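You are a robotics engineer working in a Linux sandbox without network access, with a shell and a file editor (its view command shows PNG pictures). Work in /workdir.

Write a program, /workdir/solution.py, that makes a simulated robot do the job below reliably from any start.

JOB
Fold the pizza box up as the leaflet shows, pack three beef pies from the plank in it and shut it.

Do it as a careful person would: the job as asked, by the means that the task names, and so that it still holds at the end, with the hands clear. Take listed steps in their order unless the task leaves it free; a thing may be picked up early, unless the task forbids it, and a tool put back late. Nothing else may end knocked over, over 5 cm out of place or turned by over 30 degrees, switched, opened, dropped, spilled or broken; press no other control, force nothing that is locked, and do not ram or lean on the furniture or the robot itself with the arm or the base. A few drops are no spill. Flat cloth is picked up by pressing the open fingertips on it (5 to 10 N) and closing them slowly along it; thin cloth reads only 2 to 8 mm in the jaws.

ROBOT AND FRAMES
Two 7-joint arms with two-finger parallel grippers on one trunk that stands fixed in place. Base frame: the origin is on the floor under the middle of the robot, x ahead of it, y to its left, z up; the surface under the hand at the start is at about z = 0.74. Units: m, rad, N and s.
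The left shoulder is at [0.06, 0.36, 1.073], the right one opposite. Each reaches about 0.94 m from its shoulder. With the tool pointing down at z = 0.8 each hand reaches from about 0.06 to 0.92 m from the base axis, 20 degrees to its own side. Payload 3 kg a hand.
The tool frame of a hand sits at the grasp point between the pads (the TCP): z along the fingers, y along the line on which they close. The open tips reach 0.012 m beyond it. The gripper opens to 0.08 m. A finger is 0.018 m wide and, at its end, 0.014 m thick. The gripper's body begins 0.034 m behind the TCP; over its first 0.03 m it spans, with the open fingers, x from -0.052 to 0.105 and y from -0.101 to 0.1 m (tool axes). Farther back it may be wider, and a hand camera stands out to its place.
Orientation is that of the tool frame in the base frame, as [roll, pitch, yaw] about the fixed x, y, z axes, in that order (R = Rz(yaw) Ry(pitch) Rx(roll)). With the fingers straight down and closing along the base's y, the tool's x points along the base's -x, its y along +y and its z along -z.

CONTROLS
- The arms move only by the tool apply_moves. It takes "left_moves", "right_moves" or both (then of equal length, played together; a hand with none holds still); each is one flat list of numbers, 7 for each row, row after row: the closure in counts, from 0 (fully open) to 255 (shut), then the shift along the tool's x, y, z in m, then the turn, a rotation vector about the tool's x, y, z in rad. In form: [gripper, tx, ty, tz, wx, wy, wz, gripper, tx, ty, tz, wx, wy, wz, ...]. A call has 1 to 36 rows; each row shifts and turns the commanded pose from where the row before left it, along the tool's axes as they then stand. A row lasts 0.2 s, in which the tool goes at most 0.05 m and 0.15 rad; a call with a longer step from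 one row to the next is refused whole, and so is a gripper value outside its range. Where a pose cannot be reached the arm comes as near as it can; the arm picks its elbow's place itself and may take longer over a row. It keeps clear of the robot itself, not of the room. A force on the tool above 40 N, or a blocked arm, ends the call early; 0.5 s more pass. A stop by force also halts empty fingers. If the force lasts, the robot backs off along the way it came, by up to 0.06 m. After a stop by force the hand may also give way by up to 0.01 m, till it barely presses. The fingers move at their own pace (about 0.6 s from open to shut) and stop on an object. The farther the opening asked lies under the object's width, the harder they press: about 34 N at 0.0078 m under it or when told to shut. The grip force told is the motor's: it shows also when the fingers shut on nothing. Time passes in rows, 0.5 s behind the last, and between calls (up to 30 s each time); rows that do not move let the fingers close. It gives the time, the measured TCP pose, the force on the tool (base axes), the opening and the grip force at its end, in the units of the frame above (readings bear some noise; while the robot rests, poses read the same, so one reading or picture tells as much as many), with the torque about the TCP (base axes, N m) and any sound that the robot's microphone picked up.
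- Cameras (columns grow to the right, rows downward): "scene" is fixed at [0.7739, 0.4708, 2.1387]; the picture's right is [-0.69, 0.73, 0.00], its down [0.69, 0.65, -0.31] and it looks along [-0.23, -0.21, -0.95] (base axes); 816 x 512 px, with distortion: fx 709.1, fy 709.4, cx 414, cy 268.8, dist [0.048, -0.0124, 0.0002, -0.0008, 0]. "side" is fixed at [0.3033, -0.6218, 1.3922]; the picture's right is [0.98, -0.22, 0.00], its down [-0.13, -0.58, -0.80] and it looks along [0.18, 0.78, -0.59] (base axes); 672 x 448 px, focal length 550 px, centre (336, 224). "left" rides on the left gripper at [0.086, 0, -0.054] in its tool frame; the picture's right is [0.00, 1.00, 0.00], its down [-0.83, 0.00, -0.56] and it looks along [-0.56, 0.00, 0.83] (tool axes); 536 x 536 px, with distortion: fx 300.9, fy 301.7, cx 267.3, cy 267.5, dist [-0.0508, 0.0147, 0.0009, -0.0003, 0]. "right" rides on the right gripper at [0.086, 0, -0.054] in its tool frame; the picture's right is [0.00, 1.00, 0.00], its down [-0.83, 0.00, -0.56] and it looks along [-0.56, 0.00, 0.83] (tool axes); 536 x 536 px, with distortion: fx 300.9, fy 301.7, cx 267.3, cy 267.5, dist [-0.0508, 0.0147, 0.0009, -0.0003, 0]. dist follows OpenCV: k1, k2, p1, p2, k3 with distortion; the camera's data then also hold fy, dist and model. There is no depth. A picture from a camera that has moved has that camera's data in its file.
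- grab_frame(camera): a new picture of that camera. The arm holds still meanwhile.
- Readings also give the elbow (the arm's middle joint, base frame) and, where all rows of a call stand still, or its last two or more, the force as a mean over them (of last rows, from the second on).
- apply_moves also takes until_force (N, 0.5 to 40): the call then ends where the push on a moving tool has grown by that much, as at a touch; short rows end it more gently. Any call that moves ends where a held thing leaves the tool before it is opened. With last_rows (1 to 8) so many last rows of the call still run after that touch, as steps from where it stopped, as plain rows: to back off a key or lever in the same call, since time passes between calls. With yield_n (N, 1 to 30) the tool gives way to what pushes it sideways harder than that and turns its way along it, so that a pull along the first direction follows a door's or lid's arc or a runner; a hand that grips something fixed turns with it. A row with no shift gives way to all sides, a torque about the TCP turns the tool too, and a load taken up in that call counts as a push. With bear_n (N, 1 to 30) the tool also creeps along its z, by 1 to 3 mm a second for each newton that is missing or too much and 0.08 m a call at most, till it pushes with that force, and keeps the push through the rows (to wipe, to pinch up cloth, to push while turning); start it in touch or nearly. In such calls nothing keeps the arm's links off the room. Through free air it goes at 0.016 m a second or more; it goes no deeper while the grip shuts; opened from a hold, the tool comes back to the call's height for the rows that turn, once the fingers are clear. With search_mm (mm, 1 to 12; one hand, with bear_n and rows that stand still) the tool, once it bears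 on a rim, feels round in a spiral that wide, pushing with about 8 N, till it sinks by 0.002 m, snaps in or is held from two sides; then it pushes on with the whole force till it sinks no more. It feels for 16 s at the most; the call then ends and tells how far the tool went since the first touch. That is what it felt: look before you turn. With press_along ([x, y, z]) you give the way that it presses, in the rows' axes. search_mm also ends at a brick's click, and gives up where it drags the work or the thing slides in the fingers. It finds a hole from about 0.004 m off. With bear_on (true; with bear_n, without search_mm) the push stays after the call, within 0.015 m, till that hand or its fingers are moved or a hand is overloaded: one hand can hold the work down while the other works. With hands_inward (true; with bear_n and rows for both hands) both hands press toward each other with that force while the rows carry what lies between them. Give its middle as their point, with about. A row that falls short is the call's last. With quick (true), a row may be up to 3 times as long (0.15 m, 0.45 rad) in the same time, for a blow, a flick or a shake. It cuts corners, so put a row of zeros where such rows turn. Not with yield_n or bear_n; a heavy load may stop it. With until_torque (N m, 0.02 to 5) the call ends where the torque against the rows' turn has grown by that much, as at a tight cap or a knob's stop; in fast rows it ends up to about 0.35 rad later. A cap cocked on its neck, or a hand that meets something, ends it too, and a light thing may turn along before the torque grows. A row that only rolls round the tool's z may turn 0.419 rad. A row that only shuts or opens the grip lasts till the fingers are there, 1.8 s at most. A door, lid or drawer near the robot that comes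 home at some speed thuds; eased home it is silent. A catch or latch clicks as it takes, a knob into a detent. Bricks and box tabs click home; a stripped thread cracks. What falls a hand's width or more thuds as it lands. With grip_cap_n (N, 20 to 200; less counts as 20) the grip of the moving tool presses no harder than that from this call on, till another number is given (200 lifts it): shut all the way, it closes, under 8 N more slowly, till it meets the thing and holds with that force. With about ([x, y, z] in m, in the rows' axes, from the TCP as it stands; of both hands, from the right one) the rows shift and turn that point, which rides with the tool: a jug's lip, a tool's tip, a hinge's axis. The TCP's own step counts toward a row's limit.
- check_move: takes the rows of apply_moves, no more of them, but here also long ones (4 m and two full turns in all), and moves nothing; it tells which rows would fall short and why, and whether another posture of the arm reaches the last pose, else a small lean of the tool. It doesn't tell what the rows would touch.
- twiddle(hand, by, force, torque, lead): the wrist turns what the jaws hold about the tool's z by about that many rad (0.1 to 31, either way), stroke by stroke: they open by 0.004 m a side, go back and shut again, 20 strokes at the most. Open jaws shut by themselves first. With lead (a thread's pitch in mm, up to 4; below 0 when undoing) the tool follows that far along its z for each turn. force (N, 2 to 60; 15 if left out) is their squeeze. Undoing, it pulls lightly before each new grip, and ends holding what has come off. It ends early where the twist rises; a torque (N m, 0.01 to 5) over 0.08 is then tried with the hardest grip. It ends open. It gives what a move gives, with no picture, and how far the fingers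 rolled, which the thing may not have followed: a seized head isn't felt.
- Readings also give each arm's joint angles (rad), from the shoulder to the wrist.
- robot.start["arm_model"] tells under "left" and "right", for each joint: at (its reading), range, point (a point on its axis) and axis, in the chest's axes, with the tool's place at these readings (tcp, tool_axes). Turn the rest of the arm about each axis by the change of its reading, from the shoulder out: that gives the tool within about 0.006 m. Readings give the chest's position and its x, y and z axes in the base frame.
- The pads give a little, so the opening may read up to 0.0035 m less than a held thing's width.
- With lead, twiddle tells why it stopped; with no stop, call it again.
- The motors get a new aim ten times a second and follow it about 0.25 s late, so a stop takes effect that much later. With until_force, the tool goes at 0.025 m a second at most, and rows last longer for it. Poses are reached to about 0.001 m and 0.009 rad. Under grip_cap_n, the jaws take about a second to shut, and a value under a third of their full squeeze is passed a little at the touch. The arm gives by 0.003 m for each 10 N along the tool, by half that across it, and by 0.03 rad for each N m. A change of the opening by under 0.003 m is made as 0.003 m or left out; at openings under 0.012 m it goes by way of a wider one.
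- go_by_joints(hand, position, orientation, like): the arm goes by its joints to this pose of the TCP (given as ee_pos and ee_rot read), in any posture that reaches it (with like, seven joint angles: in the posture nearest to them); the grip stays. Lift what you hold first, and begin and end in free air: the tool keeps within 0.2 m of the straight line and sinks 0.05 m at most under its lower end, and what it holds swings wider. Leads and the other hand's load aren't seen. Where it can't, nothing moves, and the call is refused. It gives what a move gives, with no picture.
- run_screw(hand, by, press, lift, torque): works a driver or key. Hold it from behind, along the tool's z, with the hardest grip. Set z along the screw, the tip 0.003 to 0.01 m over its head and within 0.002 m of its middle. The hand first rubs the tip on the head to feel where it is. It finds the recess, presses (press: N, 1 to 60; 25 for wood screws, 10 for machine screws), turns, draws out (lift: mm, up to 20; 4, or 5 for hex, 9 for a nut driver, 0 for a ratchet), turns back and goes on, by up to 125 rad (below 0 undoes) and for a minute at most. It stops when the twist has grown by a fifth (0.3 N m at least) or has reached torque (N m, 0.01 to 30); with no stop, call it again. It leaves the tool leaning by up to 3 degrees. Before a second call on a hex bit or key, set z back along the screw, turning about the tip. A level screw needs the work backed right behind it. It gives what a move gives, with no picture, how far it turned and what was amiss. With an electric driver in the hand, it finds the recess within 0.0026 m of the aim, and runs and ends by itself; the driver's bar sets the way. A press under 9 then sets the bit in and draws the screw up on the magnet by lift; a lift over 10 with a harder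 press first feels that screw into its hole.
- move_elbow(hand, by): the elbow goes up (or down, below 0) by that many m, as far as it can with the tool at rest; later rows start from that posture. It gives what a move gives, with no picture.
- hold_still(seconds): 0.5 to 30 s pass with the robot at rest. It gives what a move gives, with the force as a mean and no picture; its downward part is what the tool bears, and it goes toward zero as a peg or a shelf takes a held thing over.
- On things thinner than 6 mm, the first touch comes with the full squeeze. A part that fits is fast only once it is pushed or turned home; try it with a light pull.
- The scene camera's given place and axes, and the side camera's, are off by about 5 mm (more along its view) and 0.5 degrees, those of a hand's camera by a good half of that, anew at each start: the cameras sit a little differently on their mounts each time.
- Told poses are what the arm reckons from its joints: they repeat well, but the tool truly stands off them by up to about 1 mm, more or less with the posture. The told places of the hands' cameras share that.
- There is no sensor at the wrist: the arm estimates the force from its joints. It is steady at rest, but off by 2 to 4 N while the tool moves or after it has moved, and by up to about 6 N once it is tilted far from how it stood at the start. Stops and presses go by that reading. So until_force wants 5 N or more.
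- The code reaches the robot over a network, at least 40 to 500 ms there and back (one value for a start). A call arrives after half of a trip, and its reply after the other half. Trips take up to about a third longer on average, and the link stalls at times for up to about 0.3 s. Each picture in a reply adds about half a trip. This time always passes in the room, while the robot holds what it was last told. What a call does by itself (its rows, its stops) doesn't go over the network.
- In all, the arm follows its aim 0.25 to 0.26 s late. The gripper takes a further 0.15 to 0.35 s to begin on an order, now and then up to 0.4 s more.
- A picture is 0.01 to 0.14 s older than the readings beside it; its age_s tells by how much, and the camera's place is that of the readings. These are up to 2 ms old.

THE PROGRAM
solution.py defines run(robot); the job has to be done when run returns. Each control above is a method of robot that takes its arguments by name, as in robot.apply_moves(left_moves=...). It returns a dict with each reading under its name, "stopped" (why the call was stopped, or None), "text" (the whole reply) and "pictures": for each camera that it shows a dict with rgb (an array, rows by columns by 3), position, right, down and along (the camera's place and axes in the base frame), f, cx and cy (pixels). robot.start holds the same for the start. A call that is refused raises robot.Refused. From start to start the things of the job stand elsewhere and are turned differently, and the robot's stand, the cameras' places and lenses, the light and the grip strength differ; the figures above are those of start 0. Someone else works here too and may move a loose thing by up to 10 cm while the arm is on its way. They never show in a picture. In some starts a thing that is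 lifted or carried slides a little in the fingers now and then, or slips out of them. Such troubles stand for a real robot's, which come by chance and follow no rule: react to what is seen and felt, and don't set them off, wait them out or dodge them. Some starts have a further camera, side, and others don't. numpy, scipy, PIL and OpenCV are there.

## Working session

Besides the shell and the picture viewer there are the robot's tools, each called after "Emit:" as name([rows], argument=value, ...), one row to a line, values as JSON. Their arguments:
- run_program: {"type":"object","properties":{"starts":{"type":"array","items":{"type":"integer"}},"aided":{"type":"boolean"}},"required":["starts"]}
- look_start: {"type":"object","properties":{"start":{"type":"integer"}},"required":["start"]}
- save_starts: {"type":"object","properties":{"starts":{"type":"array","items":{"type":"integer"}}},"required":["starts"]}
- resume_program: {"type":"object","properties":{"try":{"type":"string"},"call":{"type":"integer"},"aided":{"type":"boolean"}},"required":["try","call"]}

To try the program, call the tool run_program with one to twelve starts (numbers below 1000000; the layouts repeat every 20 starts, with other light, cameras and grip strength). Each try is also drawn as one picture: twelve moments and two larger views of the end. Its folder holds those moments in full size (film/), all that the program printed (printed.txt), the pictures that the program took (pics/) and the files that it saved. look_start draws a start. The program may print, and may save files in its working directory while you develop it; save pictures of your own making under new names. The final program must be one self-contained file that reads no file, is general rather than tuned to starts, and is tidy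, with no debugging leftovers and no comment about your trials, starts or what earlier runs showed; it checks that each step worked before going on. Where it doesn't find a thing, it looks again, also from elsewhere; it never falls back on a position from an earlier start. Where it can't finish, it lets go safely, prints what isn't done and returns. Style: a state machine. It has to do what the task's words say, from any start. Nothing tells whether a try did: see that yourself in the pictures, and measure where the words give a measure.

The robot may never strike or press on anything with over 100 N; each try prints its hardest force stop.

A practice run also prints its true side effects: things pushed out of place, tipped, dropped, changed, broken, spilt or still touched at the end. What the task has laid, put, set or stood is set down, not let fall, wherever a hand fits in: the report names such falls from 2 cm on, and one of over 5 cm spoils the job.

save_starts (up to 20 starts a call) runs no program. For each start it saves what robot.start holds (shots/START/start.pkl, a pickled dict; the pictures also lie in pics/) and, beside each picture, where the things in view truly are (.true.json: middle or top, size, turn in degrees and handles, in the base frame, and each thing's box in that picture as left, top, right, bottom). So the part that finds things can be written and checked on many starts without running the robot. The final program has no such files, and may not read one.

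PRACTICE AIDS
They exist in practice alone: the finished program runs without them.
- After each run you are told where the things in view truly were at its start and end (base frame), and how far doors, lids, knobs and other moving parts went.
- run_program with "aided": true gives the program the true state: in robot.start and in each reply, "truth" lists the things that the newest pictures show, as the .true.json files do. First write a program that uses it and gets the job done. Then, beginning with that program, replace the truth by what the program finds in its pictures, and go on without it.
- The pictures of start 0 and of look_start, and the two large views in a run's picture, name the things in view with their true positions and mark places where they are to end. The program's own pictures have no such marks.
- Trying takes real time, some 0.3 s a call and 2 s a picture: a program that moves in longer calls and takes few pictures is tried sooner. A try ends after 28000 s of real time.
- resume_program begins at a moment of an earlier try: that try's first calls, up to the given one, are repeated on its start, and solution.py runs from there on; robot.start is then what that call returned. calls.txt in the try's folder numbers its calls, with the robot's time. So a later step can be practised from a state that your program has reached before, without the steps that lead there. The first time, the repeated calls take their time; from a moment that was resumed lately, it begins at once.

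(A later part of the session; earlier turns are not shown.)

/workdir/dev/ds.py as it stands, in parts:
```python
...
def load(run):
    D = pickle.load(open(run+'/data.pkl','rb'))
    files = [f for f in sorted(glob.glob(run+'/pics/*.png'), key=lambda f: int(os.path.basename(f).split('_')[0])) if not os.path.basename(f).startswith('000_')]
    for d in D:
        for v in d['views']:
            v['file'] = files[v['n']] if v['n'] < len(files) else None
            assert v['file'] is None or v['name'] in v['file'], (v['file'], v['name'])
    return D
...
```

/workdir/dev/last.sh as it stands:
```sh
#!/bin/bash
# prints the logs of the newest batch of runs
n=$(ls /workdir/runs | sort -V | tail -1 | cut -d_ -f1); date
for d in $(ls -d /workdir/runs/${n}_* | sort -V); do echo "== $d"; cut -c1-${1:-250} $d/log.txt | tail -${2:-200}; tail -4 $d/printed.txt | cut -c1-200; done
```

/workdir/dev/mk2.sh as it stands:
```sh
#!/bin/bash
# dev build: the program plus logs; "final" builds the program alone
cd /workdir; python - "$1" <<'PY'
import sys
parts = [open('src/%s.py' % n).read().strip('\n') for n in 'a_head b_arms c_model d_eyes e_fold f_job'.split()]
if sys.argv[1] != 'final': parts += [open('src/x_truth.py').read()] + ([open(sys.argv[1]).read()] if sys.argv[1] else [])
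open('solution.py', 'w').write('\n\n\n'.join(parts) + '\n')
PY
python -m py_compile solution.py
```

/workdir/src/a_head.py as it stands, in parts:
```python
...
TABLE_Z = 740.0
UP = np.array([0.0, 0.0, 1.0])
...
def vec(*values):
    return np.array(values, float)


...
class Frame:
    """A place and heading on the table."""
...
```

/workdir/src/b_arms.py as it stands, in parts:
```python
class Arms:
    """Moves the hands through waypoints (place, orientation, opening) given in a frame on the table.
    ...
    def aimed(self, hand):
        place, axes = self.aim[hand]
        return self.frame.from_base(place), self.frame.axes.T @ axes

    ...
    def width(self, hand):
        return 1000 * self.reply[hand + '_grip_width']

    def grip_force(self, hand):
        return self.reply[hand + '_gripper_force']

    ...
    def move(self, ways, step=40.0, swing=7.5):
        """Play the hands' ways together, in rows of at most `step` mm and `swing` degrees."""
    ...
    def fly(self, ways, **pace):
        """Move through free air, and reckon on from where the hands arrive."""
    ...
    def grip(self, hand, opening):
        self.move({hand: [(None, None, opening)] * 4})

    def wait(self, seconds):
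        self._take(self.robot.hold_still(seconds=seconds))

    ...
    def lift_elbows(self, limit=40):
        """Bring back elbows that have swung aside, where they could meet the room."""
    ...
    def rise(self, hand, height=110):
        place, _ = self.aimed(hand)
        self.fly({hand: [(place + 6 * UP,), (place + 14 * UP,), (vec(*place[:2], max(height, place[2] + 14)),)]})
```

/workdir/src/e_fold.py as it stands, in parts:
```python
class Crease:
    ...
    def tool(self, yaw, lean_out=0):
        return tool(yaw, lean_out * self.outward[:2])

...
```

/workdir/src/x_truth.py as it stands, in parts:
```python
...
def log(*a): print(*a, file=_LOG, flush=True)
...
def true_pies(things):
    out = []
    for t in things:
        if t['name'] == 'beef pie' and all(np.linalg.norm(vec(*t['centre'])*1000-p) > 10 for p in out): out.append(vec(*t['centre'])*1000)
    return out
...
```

```bash
cd /workdir; dev/last.sh 260
```

```text
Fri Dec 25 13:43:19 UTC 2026
== /workdir/runs/091_start22
pie [641. 607. 766.]
   plain 51 1.2s 60.0/0.0 | 1.4s 51.3/1.0 | 51.3/1.0 51.3/0.9
   moving 51 1.2s 60.3/0.0 | 1.4s 49.9/1.4 STOP 4  | 49.9/1.6 49.9/1.2
   plain 51 1.1s 59.8/0.0 | 1.4s 51.3/1.2 | 51.3/0.8 51.3/1.2
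   moving 51 1.6s 60.3/0.0 | 1.4s 50.1/1.4 STOP 3  | 50.1/1.9 50.1/1.5
   plain 51 1.4s 60.3/0.0 | 1.4s 50.1/1.5 STOP 1  | 49.9/1.3 49.9/1.4
   moving 51 1.2s 60.0/0.0 | 1.5s 49.9/1.7 STOP 3  | 49.9/1.6 49.9/0.9
   plain 51 1.1s 59.8/0.0 | 1.2s 51.3/1.1 | 51.3/0.9 51.3/0.6
   moving 51 1.3s 60.3/0.1 | 1.4s 50.1/1.3 STOP 3  | 50.1/1.1 49.9/1.4
   plain 51 1.2s 60.0/0.0 | 1.1s 51.1/2.4 | 50.6/1.6 50.6/1.2
   moving 51 1.4s 59.8/0.0 | 1.7s 51.1/0.6 STOP 4  | 51.1/0.4 51.1/0.8
pie [446. 621. 766.]
   from76 49 1.2s 60.0/0.1 | 1.5s 47.1/3.8 STOP 1  | 48.8/7.7 49.7/6.8
   moving 49 1.4s 59.6/0.1 | 1.5s 47.6/3.4 STOP 3  | 47.6/3.8 47.6/3.0
   from76 49 1.4s 59.6/0.1 | 1.3s 49.5/1.9 | 49.5/1.9 49.5/2.4
   moving 49 1.2s 60.5/0.1 | 1.6s 47.8/3.2 STOP 3  | 47.8/3.0 47.8/3.2
   from76 49 1.2s 59.8/0.1 | 1.5s 47.6/3.3 STOP 1  | 47.6/3.1 47.6/3.3
   moving 49 1.4s 59.6/0.1 | 2.8s 49.5/2.4 | 49.5/2.3 49.2/2.3
   from76 49 1.4s 60.3/0.1 | 1.6s 47.8/2.7 STOP 1  | 47.8/3.4 47.8/2.8
   moving 49 1.3s 59.8/0.0 | 3.0s 49.7/2.4 | 49.7/1.9 49.7/1.8
   from76 49 1.4s 59.6/0.0 | 1.4s 49.5/2.6 | 49.5/2.0 49.5/2.4
   moving 49 1.4s 60.5/0.1 | 1.4s 47.1/3.3 STOP 2  | 46.0/17.8 49.2/1.4
pie [544. 626. 766.]
   cap 50 1.2s 60.3/0.0 | 1.6s 49.0/2.7 STOP 1  | 49.0/2.3 49.0/2.3
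   cap 50 1.2s 59.8/0.1 | 1.5s 44.2/10.1 STOP 1  | 50.1/1.3 50.6/1.4
   cap 50 1.4s 60.3/0.2 | 1.6s 48.1/3.2 STOP 1  | 50.1/2.8 50.4/0.6
   cap 50 1.2s 60.5/0.0 | 1.4s 43.7/9.3 STOP 1  | 50.1/1.8 50.1/0.5
   cap 50 1.2s 60.3/0.0 | 1.2s 49.2/4.1 | 48.3/2.4 48.3/2.0
   cap 50 1.4s 60.5/0.1 | 1.7s 48.5/2.4 STOP 1  | 48.3/2.0 48.3/1.8
   cap 50 1.3s 59.3/0.0 | 1.7s 43.7/9.1 STOP 1  | 49.9/1.2 49.9/1.0
   cap 50 1.4s 59.8/0.1 | 1.5s 43.9/10.2 STOP 1  | 50.4/1.1 50.4/0.9
   cap 50 1.4s 60.3/0.1 | 1.8s 48.5/2.4 STOP 1  | 48.3/1.7 48.3/1.4
   cap 50 1.4s 59.3/0.0 | 1.1s 48.3/21.2 | 50.6/1.2 49.9/0.4
== /workdir/runs/091_start30
pie [581. 499. 766.]
   plain 51 1.4s 60.1/0.0 | 1.5s 44.5/9.0 STOP 1  | 51.1/1.7 51.9/1.0
   moving 51 2.0s 60.1/0.1 | 1.5s 44.5/10.4 STOP 2  | 51.1/1.0 51.1/0.8
   plain 51 1.7s 60.1/0.1 | 1.5s 49.5/2.2 STOP 1  | 49.5/5.1 49.9/4.5
   moving 51 1.5s 59.7/0.0 | 1.5s 49.1/3.0 STOP 2  | 46.4/16.3 51.1/1.3
   plain 51 1.5s 60.1/0.1 | 1.5s 44.5/9.3 STOP 1  | 51.1/0.7 51.1/1.3
   moving 51 1.3s 60.1/0.0 | 1.5s 44.5/9.9 STOP 2  | 49.5/26.1 51.9/3.2
   plain 51 1.4s 59.7/0.0 | 1.4s 44.1/8.2 STOP 1  | 51.1/1.2 51.9/1.0
   moving 51 1.0s 60.1/0.0 | 1.5s 49.9/1.3 STOP 2  | 49.5/1.9 49.5/2.2
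   plain 51 1.5s 59.7/0.1 | 1.4s 44.5/9.3 STOP 1  | 51.1/0.9 51.1/1.3
   moving 51 1.4s 60.1/0.0 | 1.3s 48.8/3.1 STOP 2  | 50.3/1.8 50.3/1.9
pie [680. 505. 766.]
   from76 49 1.2s 59.7/0.0 | 1.6s 42.1/10.0 STOP 1  | 49.1/1.8 49.1/1.1
   moving 49 1.2s 60.1/0.1 | 1.4s 46.4/2.7 STOP 3  | 48.8/0.2 49.5/1.2
   from76 49 1.2s 59.7/0.1 | 1.6s 47.2/2.2 STOP 1  | 42.1/11.1 49.1/1.4
   moving 49 1.4s 60.1/0.1 | 1.5s 46.4/2.8 STOP 1  | 48.8/0.9 49.1/1.1
   from76 49 1.4s 60.1/0.0 | 1.4s 46.8/1.8 STOP 1  | 48.4/2.4 49.1/1.3
   moving 49 1.2s 60.1/0.2 | 1.8s 46.8/2.2 STOP 3  | 48.8/2.0 49.5/1.6
   from76 49 1.4s 60.1/0.1 | 1.6s 47.6/2.3 STOP 1  | 47.6/2.2 47.6/2.3
   moving 49 1.5s 59.7/0.0 | 1.6s 48.8/1.0 STOP 4  | 48.8/1.6 48.8/1.6
   from76 49 1.3s 60.1/0.1 | 1.5s 48.0/2.2 STOP 1  | 48.0/1.9 48.0/2.2
   moving 49 1.5s 60.1/0.1 | 1.5s 41.7/8.9 STOP 2  | 49.1/1.7 49.1/1.4
pie [484. 517. 766.]
   cap 50 1.4s 60.5/0.0 | 2.0s 49.1/2.0 STOP 1  | 49.1/2.2 49.1/1.9
   cap 50 1.5s 60.1/0.2 | 1.7s 43.3/9.3 STOP 1  | 49.5/0.9 49.9/1.4
   cap 50 1.5s 59.7/0.0 | 1.7s 42.5/8.4 STOP 1  | 50.3/1.1 50.3/1.2
   cap 50 1.3s 60.5/0.0 | 1.6s 48.8/2.0 STOP 1  | 48.4/1.3 48.4/2.0
   cap 50 1.4s 59.7/0.1 | 1.7s 42.9/8.2 STOP 1  | 50.3/0.6 50.3/0.2
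   cap 50 1.4s 60.5/0.1 | 1.6s 42.9/9.9 STOP 1  | 49.9/0.8 49.9/0.8
   cap 50 1.5s 60.1/0.0 | 2.3s 49.5/0.1 STOP 1  | 49.9/0.8 49.9/1.1
   cap 50 1.3s 60.1/0.0 | 1.7s 43.3/10.5 STOP 1  | 49.9/1.4 49.9/0.3
   cap 50 1.4s 60.1/0.1 | 1.6s 42.9/9.2 STOP 1  | 50.3/0.1 50.3/0.8
   cap 50 1.4s 60.5/0.1 | 1.5s 49.9/1.5 | 49.9/0.9 49.9/1.4
```

```bash
cd /workdir; cat > dev/y1.py <<'EOF'
def run(robot):
    arms = Arms(robot); arms.frame = Frame(0,0,0)
    P = sorted(true_pies(robot.start['truth']), key=lambda p: p[1])
    arms.fly({'right': (vec(450,-250,250), tool(0))})
    def st(): return '%.1f/%.1f'%(arms.width('left'), arms.grip_force('left'))
    def truth(p):
        r = robot.grab_frame(camera='left'); T = true_pies(r['truth'])
        return min(T, key=lambda q: np.linalg.norm(q[:2]-p[:2]))
    for p, w in zip(P, (51, 52, 53)):
        for k in range(3):
            pie = p - (0,0,TABLE_Z); hold = pie + 4*UP
            if k == 0: arms.fly({'left': [(vec(*arms.aimed('left')[0][:2], 160),), (vec(*pie[:2],130), tool(0), 76)]}); arms.lift_elbows()
            arms.fly({'left': [(vec(*pie[:2],70),None,76), (hold+24*UP,)]}); arms.move({'left': (hold,)}, step=10)
            arms.grip('left', w); arms.wait(1.5); a = st()
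            arms.move({'left': [(hold+6*UP,), (hold+12*UP,), (hold+12*UP+(0,-25,0),), (hold+12*UP+(0,25,0),), (hold+12*UP,)]}, step=30); b = st()
            q = truth(p)-p; arms.wait(5); q2 = truth(p)-p
            arms.move({'left': [(hold+6*UP,), (hold,)]}, step=30); arms.grip('left', 70); arms.rise('left', 70)
            p = truth(p); log(w, a, b, q, q2)
EOF
dev/mk2.sh dev/y1.py
```

```text
(no output)
```

Emit:
run_program(starts=[22,21,30], aided=true)

```text
start 22: the program ran to its end; ended at 204 s after 119 calls; force stops 0; side effects: none; picture: runs/092_start22/film.png
truly, at the start (base frame, m): pizza box middle [0.652, 0.174, 0.741], turned 174.0 degrees; beef pie middle [0.641, 0.607, 0.766], turned 166.0 degrees; pizza box inside top [0.652, 0.172, 0.743], turned 174.0 degrees; beef pie middle [0.544, 0.626, 0.766], turned 126.0 degrees; beef pie middle [0.446, 0.621, 0.766], turned 86.0 degrees; pizza box right back ear middle [0.524, 0.067, 0.741], turned to 0.0 degrees (shut 90.0, open 0.0); pizza box right side middle [0.537, 0.187, 0.741], turned to 0.0 degrees (shut 90.0, open 0.0); pizza box right front ear middle [0.551, 0.309, 0.741], turned to -0.0 degrees (shut 90.0, open 0.0); pizza box right lid wing middle [0.52, -0.052, 0.741], turned to 0.0 degrees (shut 90.0, open 0.0); pizza box back wall middle [0.639, 0.054, 0.741], turned to -0.0 degrees (shut 90.0, open 0.0); pizza box lid middle [0.626, -0.061, 0.741], turned to 0.0 degrees (shut 90.0, open 0.0); plank middle [0.544, 0.62, 0.746], turned -94.0 degrees; pizza box inner wall middle [0.672, 0.348, 0.741], turned to 0.0 degrees (shut 90.0, open 0.0); pizza box wall top middle [0.669, 0.321, 0.741], turned to -0.0 degrees (shut 90.0, open 0.0); pizza box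 front wall middle [0.666, 0.294, 0.741], turned to -0.0 degrees (shut 90.0, open 0.0); pizza box left back ear middle [0.753, 0.042, 0.741], turned to 0.0 degrees (shut 90.0, open 0.0)
truly, at the end (base frame, m): pizza box middle [0.652, 0.174, 0.741], turned 174.0 degrees; beef pie middle [0.642, 0.608, 0.766], turned 165.0 degrees; pizza box inside top [0.652, 0.172, 0.743], turned 174.0 degrees; beef pie middle [0.543, 0.628, 0.766], turned 127.0 degrees; beef pie middle [0.446, 0.622, 0.766], turned 86.0 degrees; plank middle [0.544, 0.62, 0.746], turned -94.0 degrees; pizza box lid flap middle [0.613, -0.171, 0.741], turned to 0.0 degrees (shut 90.0, open 0.0); pizza box inner wall middle [0.672, 0.348, 0.741], turned to 0.0 degrees (shut 90.0, open 0.0); pizza box right lid wing middle [0.52, -0.052, 0.741], turned to 0.0 degrees (shut 90.0, open 0.0); pizza box right front ear middle [0.551, 0.309, 0.741], turned to -0.0 degrees (shut 90.0, open 0.0); pizza box wall top middle [0.669, 0.321, 0.741], turned to -0.0 degrees (shut 90.0, open 0.0); pizza box lid middle [0.626, -0.061, 0.741], turned to 0.0 degrees (shut 90.0, open 0.0); pizza box front wall middle [0.666, 0.294, 0.741], turned to -0.0 degrees (shut 90.0, open 0.0); pizza box right back ear middle [0.524, 0.067, 0.741], turned to 0.0 degrees (shut 90.0, open 0.0); pizza box left lid wing middle [0.73, -0.076, 0.741], turned to 0.0 degrees (shut 90.0, open 0.0); pizza box left front ear middle [0.781, 0.283, 0.741], turned to -0.0 degrees (shut 90.0, open 0.0)
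truly, parts that move: pizza box right back ear turns from 90 (shut) to 0 (open) degrees: 0 at the start, 0 to 0 on the way, 0 at the end; pizza box right side turns from 90 (shut) to 0 (open) degrees: 0 at the start, 0 to 0 on the way, 0 at the end; pizza box right front ear turns from 90 (shut) to 0 (open) degrees: -0 at the start, -0 to -0 on the way, -0 at the end; pizza box right lid wing turns from 90 (shut) to 0 (open) degrees: 0 at the start, 0 to 0 on the way, 0 at the end; pizza box back wall turns from 90 (shut) to 0 (open) degrees: -0 at the start, -0 to -0 on the way, -0 at the end; pizza box lid turns from 90 (shut) to 0 (open) degrees: 0 at the start, 0 to 0 on the way, 0 at the end; pizza box inner wall turns from 90 (shut) to 0 (open) degrees: 0 at the start, 0 to 0 on the way, 0 at the end; pizza box wall top turns from 90 (shut) to 0 (open) degrees: -0 at the start, -0 to -0 on the way, -0 at the end

start 21: the program ran to its end; ended at 220 s after 117 calls; force stops 0; side effects: none; picture: runs/092_start21/film.png
truly, at the start (base frame, m): pizza box middle [0.531, 0.166, 0.741], turned -172.0 degrees; beef pie middle [0.501, 0.479, 0.766], turned 73.0 degrees; pizza box inside top [0.532, 0.165, 0.743], turned -172.0 degrees; beef pie middle [0.689, 0.423, 0.766], turned 153.0 degrees; beef pie middle [0.598, 0.463, 0.766], turned 113.0 degrees; pizza box back wall middle [0.549, 0.047, 0.741], turned to -0.0 degrees (shut 90.0, open 0.0); pizza box left back ear middle [0.663, 0.064, 0.741], turned to 0.0 degrees (shut 90.0, open 0.0); pizza box lid middle [0.565, -0.068, 0.741], turned to 0.0 degrees (shut 90.0, open 0.0); pizza box left lid wing middle [0.671, -0.055, 0.741], turned to 0.0 degrees (shut 90.0, open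 0.0); pizza box right back ear middle [0.434, 0.031, 0.741], turned to 0.0 degrees (shut 90.0, open 0.0); pizza box right lid wing middle [0.461, -0.086, 0.741], turned to 0.0 degrees (shut 90.0, open 0.0); pizza box left side middle [0.646, 0.183, 0.741], turned to 0.0 degrees (shut 90.0, open 0.0); box leaflet middle [0.888, 0.053, 0.873], turned -96.0 degrees; pizza box lid flap middle [0.581, -0.177, 0.741], turned to 0.0 degrees (shut 90.0, open 0.0); plank middle [0.596, 0.457, 0.746], turned -107.0 degrees; pizza box right side middle [0.417, 0.15, 0.741], turned to 0.0 degrees (shut 90.0, open 0.0)
truly, at the end (base frame, m): pizza box middle [0.531, 0.166, 0.741], turned -172.0 degrees; beef pie middle [0.502, 0.479, 0.766], turned 75.0 degrees; pizza box inside top [0.532, 0.165, 0.743], turned -172.0 degrees; beef pie middle [0.69, 0.423, 0.766], turned 154.0 degrees; beef pie middle [0.598, 0.463, 0.766], turned 113.0 degrees; plank middle [0.596, 0.457, 0.746], turned -107.0 degrees; pizza box inner wall middle [0.506, 0.339, 0.741], turned to 0.0 degrees (shut 90.0, open 0.0); pizza box wall top middle [0.51, 0.313, 0.741], turned to -0.0 degrees (shut 90.0, open 0.0); pizza box front wall middle [0.514, 0.286, 0.741], turned to -0.0 degrees (shut 90.0, open 0.0); pizza box left front ear middle [0.628, 0.304, 0.741], turned to -0.0 degrees (shut 90.0, open 0.0); pizza box right front ear middle [0.399, 0.271, 0.741], turned to -0.0 degrees (shut 90.0, open 0.0); pizza box lid flap middle [0.581, -0.177, 0.741], turned to 0.0 degrees (shut 90.0, open 0.0); pizza box right lid wing middle [0.461, -0.086, 0.741], turned to 0.0 degrees (shut 90.0, open 0.0); pizza box lid middle [0.565, -0.068, 0.741], turned to 0.0 degrees (shut 90.0, open 0.0); pizza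 box left side middle [0.646, 0.183, 0.741], turned to 0.0 degrees (shut 90.0, open 0.0); pizza box right side middle [0.417, 0.15, 0.741], turned to 0.0 degrees (shut 90.0, open 0.0)
truly, parts that move: pizza box back wall turns from 90 (shut) to 0 (open) degrees: -0 at the start, -0 to -0 on the way, -0 at the end; pizza box left back ear turns from 90 (shut) to 0 (open) degrees: 0 at the start, 0 to 0 on the way, 0 at the end; pizza box lid turns from 90 (shut) to 0 (open) degrees: 0 at the start, 0 to 0 on the way, 0 at the end; pizza box left lid wing turns from 90 (shut) to 0 (open) degrees: 0 at the start, 0 to 0 on the way, 0 at the end; pizza box right back ear turns from 90 (shut) to 0 (open) degrees: 0 at the start, 0 to 0 on the way, 0 at the end; pizza box right lid wing turns from 90 (shut) to 0 (open) degrees: 0 at the start, 0 to 0 on the way, 0 at the end; pizza box left side turns from 90 (shut) to 0 (open) degrees: 0 at the start, 0 to 0 on the way, 0 at the end; pizza box lid flap turns from 90 (shut) to 0 (open) degrees: 0 at the start, 0 to 0 on the way, 0 at the end

start 30: the program ran to its end; ended at 218 s after 118 calls; force stops 0; side effects: none; picture: runs/092_start30/film.png
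truly, at the start (base frame, m): pizza box middle [0.606, 0.196, 0.741], turned 171.0 degrees; beef pie middle [0.68, 0.505, 0.766], turned -94.0 degrees; pizza box inside top [0.606, 0.194, 0.743], turned 171.0 degrees; beef pie middle [0.581, 0.499, 0.766], turned -54.0 degrees; beef pie middle [0.484, 0.517, 0.766], turned -14.0 degrees; pizza box back wall middle [0.588, 0.077, 0.741], turned to -0.0 degrees (shut 90.0, open 0.0); pizza box right back ear middle [0.474, 0.095, 0.741], turned to 0.0 degrees (shut 90.0, open 0.0); pizza box right side middle [0.492, 0.214, 0.741], turned to 0.0 degrees (shut 90.0, open 0.0); pizza box left back ear middle [0.702, 0.06, 0.741], turned to 0.0 degrees (shut 90.0, open 0.0); pizza box lid middle [0.57, -0.037, 0.741], turned to 0.0 degrees (shut 90.0, open 0.0); plank middle [0.581, 0.505, 0.746], turned 86.0 degrees; pizza box left side middle [0.72, 0.178, 0.741], turned to 0.0 degrees (shut 90.0, open 0.0); pizza box right front ear middle [0.511, 0.335, 0.741], turned to -0.0 degrees (shut 90.0, open 0.0); pizza box right lid wing middle [0.465, -0.024, 0.741], turned to 0.0 degrees (shut 90.0, open 0.0); pizza box left lid wing middle [0.674, -0.057, 0.741], turned to 0.0 degrees (shut 90.0, open 0.0); pizza box front wall middle [0.625, 0.315, 0.741], turned to -0.0 degrees (shut 90.0, open 0.0)
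truly, at the end (base frame, m): pizza box middle [0.606, 0.196, 0.741], turned 171.0 degrees; beef pie middle [0.68, 0.506, 0.766], turned -94.0 degrees; pizza box inside top [0.606, 0.194, 0.743], turned 171.0 degrees; beef pie middle [0.58, 0.499, 0.766], turned -54.0 degrees; beef pie middle [0.485, 0.518, 0.766], turned -15.0 degrees; plank middle [0.581, 0.505, 0.746], turned 86.0 degrees; pizza box right front ear middle [0.511, 0.335, 0.741], turned to -0.0 degrees (shut 90.0, open 0.0); pizza box inner wall middle [0.633, 0.369, 0.741], turned to 0.0 degrees (shut 90.0, open 0.0); pizza box wall top middle [0.629, 0.342, 0.741], turned to -0.0 degrees (shut 90.0, open 0.0); pizza box front wall middle [0.625, 0.315, 0.741], turned to -0.0 degrees (shut 90.0, open 0.0); pizza box lid flap middle [0.553, -0.147, 0.741], turned to 0.0 degrees (shut 90.0, open 0.0); pizza box right side middle [0.492, 0.214, 0.741], turned to 0.0 degrees (shut 90.0, open 0.0); pizza box right lid wing middle [0.465, -0.024, 0.741], turned to 0.0 degrees (shut 90.0, open 0.0); pizza box left front ear middle [0.739, 0.299, 0.741], turned to -0.0 degrees (shut 90.0, open 0.0); pizza box lid middle [0.57, -0.037, 0.741], turned to 0.0 degrees (shut 90.0, open 0.0); pizza box left lid wing middle [0.674, -0.057, 0.741], turned to 0.0 degrees (shut 90.0, open 0.0)
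truly, parts that move: pizza box back wall turns from 90 (shut) to 0 (open) degrees: -0 at the start, -0 to -0 on the way, -0 at the end; pizza box right back ear turns from 90 (shut) to 0 (open) degrees: 0 at the start, 0 to 0 on the way, 0 at the end; pizza box right side turns from 90 (shut) to 0 (open) degrees: 0 at the start, 0 to 0 on the way, 0 at the end; pizza box left back ear turns from 90 (shut) to 0 (open) degrees: 0 at the start, 0 to 0 on the way, 0 at the end; pizza box lid turns from 90 (shut) to 0 (open) degrees: 0 at the start, 0 to 0 on the way, 0 at the end; pizza box left side turns from 90 (shut) to 0 (open) degrees: 0 at the start, 0 to 0 on the way, 0 at the end; pizza box right front ear turns from 90 (shut) to 0 (open) degrees: -0 at the start, -0 to -0 on the way, -0 at the end; pizza box right lid wing turns from 90 (shut) to 0 (open) degrees: 0 at the start, 0 to 0 on the way, 0 at the end
```

```bash
cd /workdir; dev/last.sh 260
```

```text
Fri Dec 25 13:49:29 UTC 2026
== /workdir/runs/092_start21
51 51.4/1.5 51.4/1.9 [-1. -1. 12.] [-1. -1. 12.]
51 51.4/1.4 51.4/1.4 [ 0.  0. 12.] [ 0.  0. 12.]
51 50.4/1.6 50.5/1.9 [ 0.  0. 12.] [ 0.  0. 12.]
52 51.3/1.8 51.3/1.0 [ 0.  0. 12.] [ 0.  0. 12.]
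52 52.4/1.0 52.4/0.6 [ 0.  0. 12.] [ 0.  0. 12.]
52 51.9/0.4 51.9/0.7 [ 1.  0. 13.] [ 1.  0. 12.]
53 52.9/0.4 53.2/0.6 [ 0. -1.  2.] [ 0. -1.  2.]
53 53.2/0.7 53.2/0.3 [ 0.  0. 12.] [ 0.  0. 12.]
53 54.1/0.1 54.1/0.4 [ 0. -1.  0.] [ 0. -1.  0.]
== /workdir/runs/092_start22
51 51.3/0.3 51.3/0.7 [ 0.  0. 13.] [ 0.  0. 12.]
51 50.6/1.0 50.6/0.9 [-1.  1. 12.] [-1.  1. 12.]
51 51.1/1.2 51.1/1.0 [ 0.  1. 12.] [ 0.  1. 12.]
52 52.2/1.1 52.2/1.0 [ 0.  1. 12.] [ 0.  1. 12.]
52 50.6/1.8 50.6/1.5 [ 1.  0. 11.] [ 1.  0. 11.]
52 50.6/1.5 50.6/1.5 [ 0.  0. 12.] [ 0.  1. 12.]
53 52.9/0.5 52.9/1.5 [ 0.  1. 11.] [ 0.  0. 11.]
53 53.1/0.6 53.1/0.4 [-1.  0. 12.] [-1.  0. 12.]
53 52.2/1.1 52.2/1.0 [ 0.  0. 11.] [ 0.  0. 11.]
== /workdir/runs/092_start30
51 51.5/0.9 51.5/1.0 [ 0.  0. 12.] [ 0.  0. 12.]
51 49.5/2.9 49.5/2.3 [ 0.  0. 12.] [ 0.  0. 12.]
51 51.1/1.5 51.1/1.0 [-1.  0. 12.] [-1.  0. 12.]
52 50.7/1.3 50.7/1.7 [-1.  0. 12.] [-1.  0. 12.]
52 52.3/1.0 52.3/1.6 [ 0.  0. 12.] [ 0.  0. 12.]
52 51.9/0.6 51.9/1.7 [-1.  1. 12.] [-1.  1. 12.]
53 53.0/0.1 53.0/0.8 [-1.  0.  9.] [-1.  0.  9.]
53 53.4/0.6 53.4/0.9 [ 0.  0. 12.] [ 0.  0. 12.]
53 54.2/0.0 54.2/0.2 [1. 0. 0.] [1. 0. 0.]
```

```bash
cd /workdir; cat src/d_eyes.py; sed -n 75,135p src/c_model.py
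```

```text
class Eyes:
    """Finds the card and the pies in the pictures of the hands' cameras."""

    SHIFTS = ({'x': 1}, {'y': 1}, {'heading': 0.3}, {'heading': 0.3, 'x': -1})
    COUPLED = ({'front': 1, 'top': -1}, {'front': 1, 'inner': -2}, {'top': 1, 'inner': -1}, {'back': 1, 'lid': -1.2})

    def __init__(self, robot):
        self.robot = robot
        self.mounts = {hand: np.zeros(6) for hand in HANDS}

    def picture(self, hand):
        return View(hand, self.robot.grab_frame(camera=hand)['pictures'][hand], self.mounts[hand])

    @staticmethod
    def likeness(state, views):
        corners = Box(state).corners()
        if corners[:, 2].min() < TABLE_Z - 2.5 or state[3:].min() < -6:
            return -np.inf
        return sum(view.likeness(corners) for view in views)

    @staticmethod
    def climb(score, state, moves, sizes):
        """Try the moves in ever smaller steps, and keep those that raise the score."""
        ways = [vec(*[move.get(name, 0) for name in COORDINATES]) for move in moves]
        best = score(state)
        for size in sizes:
            for _ in range(6):
                before = best
                for step in [sign * size * way for way in ways for sign in (1, -1)]:
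                    trial = score(state + step)
                    if trial > best:
                        best, state = trial, state + step
                if best == before:
                    break
        return state

    @staticmethod
    def refine(state, views, slack, mount_slack, groups):
        """Least squares on the card's outline. Views of one group share a correction to their camera's mount.

        Gives the state, the corrections and the share of the outline that fits.
        """
        count = len(state)
        prior = np.r_[state, np.zeros(6 * (max(groups) + 1))]
        slack = np.r_[slack, np.tile(np.repeat(mount_slack, 3), max(groups) + 1)]

        def mounts(values):
            return [view.mount + values[count + 6 * group:][:6] for view, group in zip(views, groups)]

        def reach(values):
            corners = Box(values[:count]).corners()
            return np.concatenate([(view.project(weights @ corners, mount) * normals).sum(1)
                                   for view, mount, (weights, normals, _) in zip(views, mounts(values), outlines)])

        values = prior
        for scale in (4, 3, 2, 1, 0.7, 0.7):
            outlines = [view.outline(Box(values[:count]).corners(), mount) for view, mount in zip(views, mounts(values))]
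            misses = np.concatenate([outline[2] for outline in outlines])
            here, seen = reach(values), np.isfinite(misses)
            slopes = np.array([reach(values + 0.05 * unit) - here for unit in np.eye(len(values))]).T[seen] / 0.05
            weighted = slopes.T / (1 + (misses[seen] / scale) ** 2)
            values = values + np.linalg.solve(weighted @ slopes + np.diag(slack ** -2),
                                              weighted @ misses[seen] + (prior - values) / slack ** 2)
        return values[:count], values[count:].reshape(-1, 6), np.sum(np.abs(misses[seen]) < 1.5) / max(len(misses), 60)

    def calibrate(self, box, views):
        """Learn how the cameras sit on their mounts from many views of the flat card."""
        state, corrections, share = self.refine(box.state, views, np.r_[30, 30, 10, [0.01] * len(CREASES)], (5, 0.4),
                                                [HANDS.index(view.hand) for view in views])
        if share < 0.7:
            raise Trouble('the views of the card do not agree')
        for hand, correction in zip(HANDS, corrections):
            self.mounts[hand] += correction
        return Box(state)

    def track(self, box, views, expected, fixed):
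        """Follow the card after a step that usually leaves the `expected` angles; the `fixed` ones are known."""
        box = box.having(fixed)
        usual = box.having({**expected, **fixed})
        loose = [name for name in CREASES if name not in fixed]
        worked = [name for name in loose if name in expected]
        rate, cap = np.array([(0, 0)] * 3 + [(2, 40) if name in worked else (25, 250) for name in CREASES]).T

        def score(state):
            return self.likeness(state, views) - np.minimum(rate * np.abs(state - usual.state), cap).sum()

        state = max((self.climb(score, start.state, self.SHIFTS, (24, 8, 3)) for start in [box] + [usual] * bool(worked)), key=score)
        for name in worked + loose:
            state = max([state] + [Box(state).having({name: angle}).state for angle in range(0, 126, 5)], key=score)
        bends = [{name: 1} for name in loose] + [move for move in self.COUPLED if set(move) <= set(worked)]
        state = self.climb(score, state, bends + list(self.SHIFTS), (8, 4, 2))
        slack = [4 if name in worked else 2 if name in loose and angle else 0.01 for name, angle in Box(state).angle.items()]
        state, _, share = self.refine(state, views, np.r_[20, 20, 5, slack], (0.7, 0.1), range(len(views)))
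        return Box(np.r_[state[:3], np.round(state[3:], 1)]) if share > 0.75 else None

    def search(self, shape, views):
        """Look all over the table for a card that is folded like `shape`."""
        score = partial(self.likeness, views=views)
        places = sorted((np.r_[x, y, heading, shape.state[3:]] for x in range(250, 800, 50) for y in range(-350, 450, 50)
                         for heading in range(-180, 180, 20)), key=score, reverse=True)
        fits = []
        while places and len(fits) < 8:
            state = self.climb(score, places[0], self.SHIFTS, (24, 10, 4))
            state, _, share = self.refine(state, views, np.r_[30, 30, 10, [0.01] * len(CREASES)], (5, 0.4), range(len(views)))
            fits.append((share * score(state), share, state))
            places = [place for place in places[1:] if np.abs((place - state)[:3] / (80, 80, 25)).max() > 1]
        _, share, state = max(fits, key=lambda fit: fit[0])
        return Box(state) if share > 0.55 else None

    @staticmethod
    def pies(views, known):
        """The middles of the pies in view, with those of the `known` ones that are out of view."""
        def near(point, others):
            return any(np.linalg.norm((point - other)[:2]) < 45 for other in others)

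        cell, corner = 2.0, vec(150, -450, 0)
        grid = corner + np.dstack([*np.mgrid[:380, :620] * cell, np.full((380, 620), TABLE_Z + 31)])
        radius = cell * np.hypot(*np.mgrid[-19:20, -19:20])
        disc, ring = np.float32((radius < 26) * np.maximum(radius, 12)), np.float32((radius > 31) & (radius < 38))
        sums = np.zeros((3,) + grid.shape[:2], np.float32)
        for view in views:
            pixels = view.project(grid)
            yellow, clear = view.sample(view.yellow, pixels), view.sample(np.float32(view.clear), pixels)
            sums += np.array([np.clip((yellow - 0.42) / 0.14, 0, 1), yellow > 0.15, np.ones_like(yellow)]) * clear
        seen = np.minimum(sums[2], 1)

        def mean(image, kernel):
            return cv2.filter2D(image / np.maximum(sums[2], 1), -1, kernel) / np.maximum(cv2.filter2D(seen, -1, kernel), 1)

        in_view = cv2.filter2D(seen, -1, disc / disc.sum())
        score, raised = (mean(sums[0], disc) - mean(sums[0], ring)) * (in_view > 0.8), mean(sums[1], ring) > 0.35
        found = []
        while score.max() > 0.5:
            peak = np.unravel_index(score.argmax(), score.shape)
            around = np.linalg.norm(grid - grid[peak], axis=2) < 45
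            middle = grid[around & (score > 0.9 * score[peak])].mean(0)
            found.append(vec(*middle[:2], TABLE_Z + PIE_HEIGHT / 2 + PLANK * raised[peak]))
            score[around] = 0
        cells = [tuple(np.clip((pie - corner)[:2] / cell, 0, np.subtract(seen.shape, 1)).astype(int)) for pie in known]
        return found + [pie for pie, at in zip(known, cells) if in_view[at] < 0.98 and not near(pie, found)]
        grey = grey if grey.sum() > 2000 else np.abs(green - blue) <= np.abs(green - blue).min()
        self.yellow = green - blue - np.median((green - blue)[grey])
        self.red = red - green - np.median((red - green)[grey])
        card = np.clip(self.yellow / 0.1 - 1.6, -1, np.clip(2 - 20 * (self.red - 0.72 * self.yellow), 0, 1))
        self.card = self._halved(cv2.dilate(card, None) * self.clear)       # drawings come out a pixel too wide
        self.steps = [self._halved((np.tanh(np.abs(cv2.Sobel(green, -1, dx, 1 - dx, scale=1 / 8)) / 0.04) - 0.4) * self.clear)
                      for dx in (1, 0)]

    @staticmethod
    def _halved(image):
        return cv2.resize(image.astype(np.float32), None, fx=0.5, fy=0.5, interpolation=cv2.INTER_AREA)

    def project(self, points, mount=None):
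        """Pixels of points in the base frame; `mount` is the shift and turn by which the camera sits off its place."""
        mount = self.mount if mount is None else mount
        seen = ((points - self.position) @ self.axes.T - mount[:3]) @ cv2.Rodrigues(np.radians(mount[3:]))[0]
        return np.clip(seen[..., :2] / np.maximum(seen[..., 2:], 5), -5, 5) * self.focal + self.centre

    def sample(self, image, pixels):
        return cv2.remap(image, pixels.astype(np.float32), None, cv2.INTER_LINEAR)

    def draw(self, corners, mount=None):
        """The card as it would show at half size: one number for each face and each cut edge, 0 beside the card."""
        canvas = np.zeros(self.card.shape, np.uint8)
        pixels = np.int32(np.round((self.project(corners, mount) - 0.5) * 4))
        middles = np.array([corners[span].mean(0) for span in SPANS])
        depth = np.linalg.norm(middles - self.position, axis=1) + 1000 * (middles[:, 2] < TABLE_Z + 6)
        for index in np.argsort(-depth):
            span = SPANS[index]
            inner = (span.start + span.stop) // 2
            faces_camera = (corners[inner] - corners[span.start]) @ (self.position - middles[index]) > 0
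            cv2.fillConvexPoly(canvas, cv2.convexHull(pixels[span]), 2 * int(index) + 1, shift=3)
            cv2.fillConvexPoly(canvas, pixels[inner:span.stop] if faces_camera else pixels[span.start:inner],
                               2 * int(index) + 2, shift=3)
        return canvas

    def likeness(self, corners):
        """Rewards card colour under the drawing and steps in brightness along its lines."""
        canvas = self.draw(corners)
        return float(self.card[canvas > 0].sum()
                     + 1.5 * ((self.steps[0][:, 1:] + self.steps[0][:, :-1])[canvas[:, 1:] != canvas[:, :-1]].sum()
                              + (self.steps[1][1:] + self.steps[1][:-1])[canvas[1:] != canvas[:-1]].sum()) / 2)

    def outline(self, corners, mount):
        """Points on the card's outline as weights of the corners, their normals, and how far out the picture has them."""
        pixels, weights, normals = self.project(corners, mount), [], []
        for span in SPANS:
            hull = span.start + cv2.convexHull(np.float32(pixels[span]), returnPoints=False)[:, 0]
            for a, b in zip(hull, np.roll(hull, -1)):
                dx, dy = pixels[b] - pixels[a]
                count = int(min(np.hypot(dx, dy), 600) / 7)
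                for share in (np.arange(count) + 0.5) / max(count, 1):
                    weights.append(np.bincount([a, b], [1 - share, share], len(corners)))
                    normals.append(vec(dy, -dx) / np.hypot(dx, dy))
        weights, normals = np.reshape(weights, (-1, len(corners))), np.reshape(normals, (-1, 2))
        lines = self.project(weights @ corners, mount)[:, None] + np.arange(-6, 6.5, 0.5)[:, None] * normals[:, None]
        covered = self.sample(np.float32(self.draw(corners, mount) > 0), (lines[:, 20:] - 0.5) / 2).max(1) > 0.3
        free = ~covered & (self.sample(np.float32(self.clear), lines).min(1) > 0.9)
        solid = np.clip(self.sample(self.yellow, lines) / 0.2 - 0.3, 0, 1)[free]
        sharp = (solid[:, :3].mean(1) > 0.7) & (solid[:, -3:].mean(1) < 0.3)
        return weights[free], normals[free], np.where(sharp, solid.sum(1) / 2 - 6.25, np.nan)
```

```bash
cd /workdir; tail -12 runs/088_start28/log.txt | cut -c1-330; ls runs/088_start28/film; python - <<'EOF'
import json,glob
for s in range(20):
    f=sorted(glob.glob(f'shots/{s}/pics/*scene*.true.json'))
    if f:
        T=json.load(open(f[0])); T=T if isinstance(T,list) else T.get('things',T)
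        print(s,[(t['name'],[round(c*1000) for c in t['centre'][:2]]) for t in T if not t['name'].startswith('pizza box')])
EOF
```

```text
    stopped in row 2 (left hand): the arm was blocked (forearm on something outside); the commanded pose is now th the left forearm leant on something, up to 34 N
STOP 604 view/find l[-6 408 201] e[0 0 0] F[-2 -1 -0] w80 g0 r[-40 -306 298] e[0 0 0] F[-0 1 0] w80 g0 elb 61 51 y427 
    stopped in row 3 (left hand): the arm was blocked (forearm on something outside); the commanded pose is now th the left forearm leant on something, up to 34 N
  TROUBLE stopped in row 3 (left hand): the arm was blocked (forearm on something outside)
STOP 606 rise/let_go l[-6 406 205] e[0 0 0] F[-2 -0 -1] w76 g0 elb 53 51 y418 
    stopped in row 3 (left hand): the arm was blocked (forearm on something outside); the commanded pose is now th the left forearm leant on something, up to 36 N
find          t=616 box 442 -46 -0.5 
STOP 623 pack/attempt l[30 498 109] e[0 0 0] F[-3 -7 2] w76 g0 elb -41 -3 y344 
    stopped in row 2 (left hand): the force on the tool passed its limit at 40 N (the readings are from after the 
  TROUBLE stopped in row 2 (left hand): the force on the tool passed its limit at 40 N (th
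STOP 625 rise/let_go l[30 497 140] e[0 0 0] F[0 -3 2] w76 g0 elb -3 -3 y375 
    stopped in row 3 (left hand): the force on the tool passed its limit at 40 N (the readings are from after the 
00_0s.png
01_29s.png
02_62s.png
03_89s.png
04_113s.png
05_153s.png
06_208s.png
07_264s.png
08_334s.png
09_417s.png
10_518s.png
11_626s.png
0 [('beef pie', [491, 568]), ('beef pie', [628, 427]), ('beef pie', [568, 506]), ('box leaflet', [774, 16])]
1 [('beef pie', [501, 479]), ('beef pie', [689, 423]), ('beef pie', [598, 463])]
2 [('beef pie', [641, 607]), ('beef pie', [544, 626]), ('beef pie', [446, 621]), ('plank', [544, 620])]
3 [('beef pie', [401, 397]), ('beef pie', [492, 359]), ('beef pie', [589, 344]), ('plank', [493, 365])]
4 [('beef pie', [466, 363]), ('beef pie', [656, 318]), ('beef pie', [558, 329]), ('box leaflet', [730, -61]), ('plank', [560, 335])]
5 [('beef pie', [364, 327]), ('beef pie', [462, 342]), ('beef pie', [560, 333]), ('plank', [462, 336]), ('box leaflet', [855, -4])]
6 [('beef pie', [481, 493]), ('beef pie', [572, 532]), ('beef pie', [384, 477]), ('plank', [480, 498])]
7 [('beef pie', [470, 280]), ('beef pie', [524, 468]), ('beef pie', [508, 370]), ('box leaflet', [789, -40]), ('plank', [502, 372])]
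8 [('beef pie', [529, 370]), ('beef pie', [566, 279]), ('beef pie', [472, 450]), ('plank', [524, 367])]
9 [('beef pie', [537, 335]), ('beef pie', [635, 337]), ('beef pie', [441, 310]), ('plank', [538, 329])]
10 [('beef pie', [680, 505]), ('beef pie', [581, 499]), ('beef pie', [484, 517]), ('plank', [581, 505])]
11 [('beef pie', [676, 449]), ('beef pie', [578, 461]), ('beef pie', [774, 460])]
12 [('beef pie', [448, 416]), ('beef pie', [361, 462]), ('beef pie', [544, 393]), ('plank', [450, 422]), ('box leaflet', [767, 22])]
13 [('beef pie', [536, 318]), ('beef pie', [344, 354]), ('beef pie', [438, 324]), ('plank', [439, 330])]
14 [('beef pie', [583, 506]), ('beef pie', [506, 325]), ('beef pie', [533, 420]), ('box leaflet', [798, -7]), ('plank', [539, 418])]
15 [('beef pie', [513, 530]), ('beef pie', [378, 388]), ('beef pie', [436, 467]), ('plank', [441, 463]), ('box leaflet', [692, -86])]
16 [('beef pie', [445, 422]), ('beef pie', [421, 518]), ('beef pie', [445, 323]), ('plank', [439, 421])]
17 [('beef pie', [546, 281]), ('beef pie', [452, 311]), ('beef pie', [354, 317]), ('box leaflet', [746, -45]), ('plank', [451, 305])]
18 [('beef pie', [461, 475]), ('beef pie', [652, 430]), ('beef pie', [559, 464]), ('plank', [558, 458])]
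19 [('beef pie', [425, 348]), ('beef pie', [600, 260]), ('beef pie', [507, 293]), ('box leaflet', [851, 19]), ('plank', [510, 298])]
```

View /workdir/runs/088_start28/film.png

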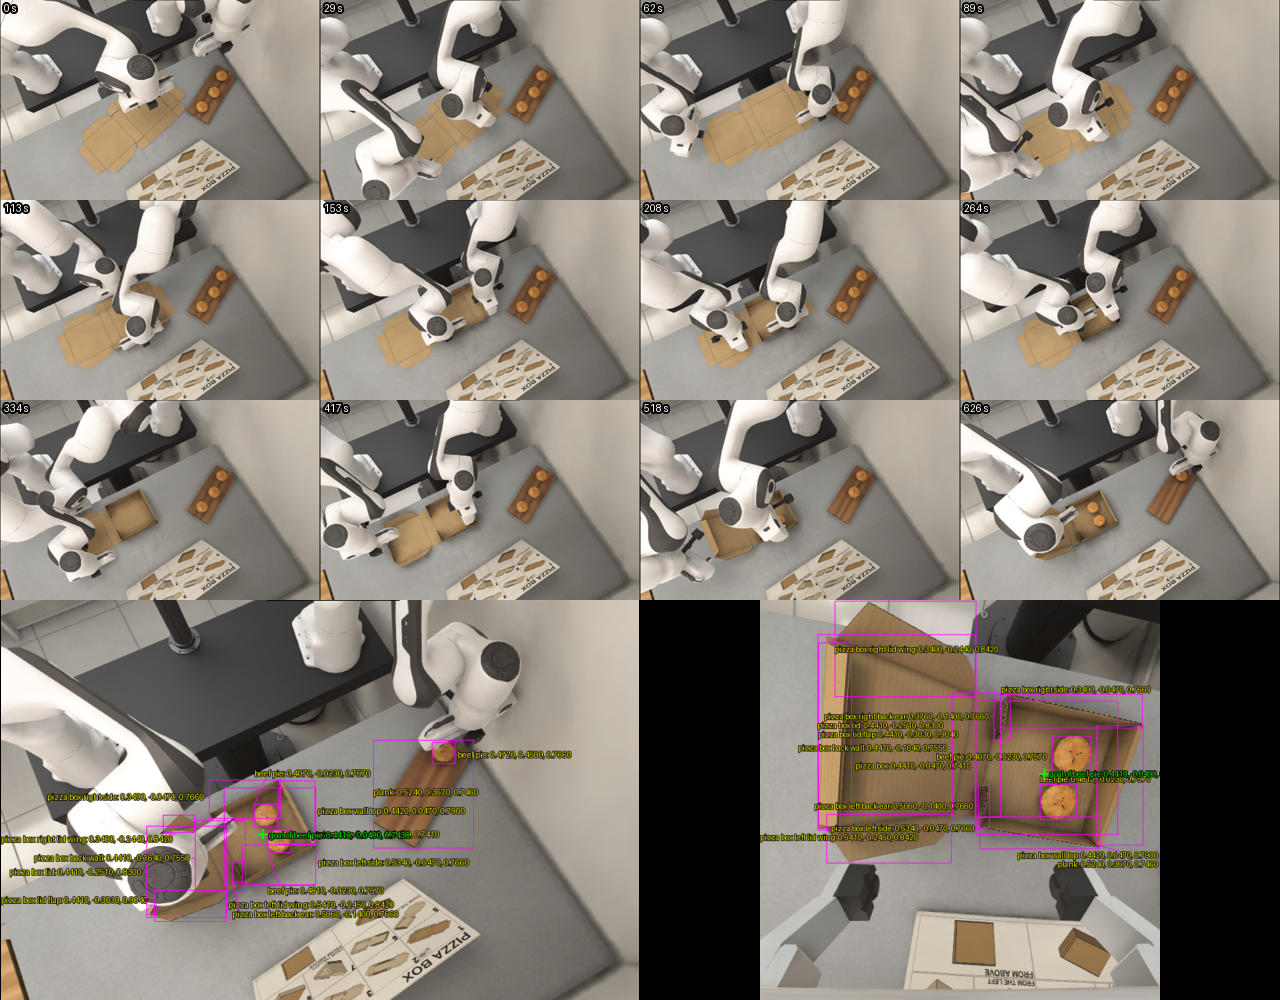

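```bash
cd /workdir; cat > dev/walls.py <<'EOF'
import pickle, numpy as np, cv2, json, glob
tiles=[]
for s in (0,1,2,6,7,8,10,11,12,14,15,16,18,3,9):
    st=pickle.load(open(f'shots/{s}/start.pkl','rb')); p=st['pictures']['scene']; im=p['rgb'][...,::-1].copy()
    A=np.array([p['right'],p['down'],p['along']])
    def pr(P):
        q=(np.array(P,float)/1000-p['position'])@A.T; xy=q[:,:2]/q[:,2:]; r2=(xy**2).sum(1,keepdims=True); d=p.get('dist',[0]*5)
        return xy*(1+d[0]*r2+d[1]*r2*r2)*p['f']+(p['cx'],p['cy'])
    T=json.load(open(sorted(glob.glob(f'shots/{s}/pics/*scene*.true.json'))[0])); T=T if isinstance(T,list) else T.get('things',T)
    pies=[np.array(t['centre'])*1000 for t in T if t['name']=='beef pie']; far=max(pies,key=lambda q:q[1])
    for dy,c in ((100,(0,0,255)),(150,(0,200,0)),(200,(255,0,0))):
        a=pr([(far[0]-150,far[1]+dy,740),(far[0]+250,far[1]+dy,740)]).astype(int); cv2.line(im,tuple(map(int,a[0])),tuple(map(int,a[1])),c,1)
    c=pr([far+(50,80,0)])[0].astype(int); im=cv2.copyMakeBorder(im,200,200,200,200,cv2.BORDER_CONSTANT)
    t=im[c[1]+200-130:c[1]+200+130,c[0]+200-130:c[0]+200+130].copy(); cv2.putText(t,f'L{s} y={far[1]:.0f}',(3,15),0,0.5,(0,255,255),1); tiles.append(t)
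cv2.imwrite('/tmp/walls.png',np.vstack([np.hstack(tiles[i:i+5]) for i in (0,5,10)]))
EOF
python dev/walls.py
```

```text
(no output)
```

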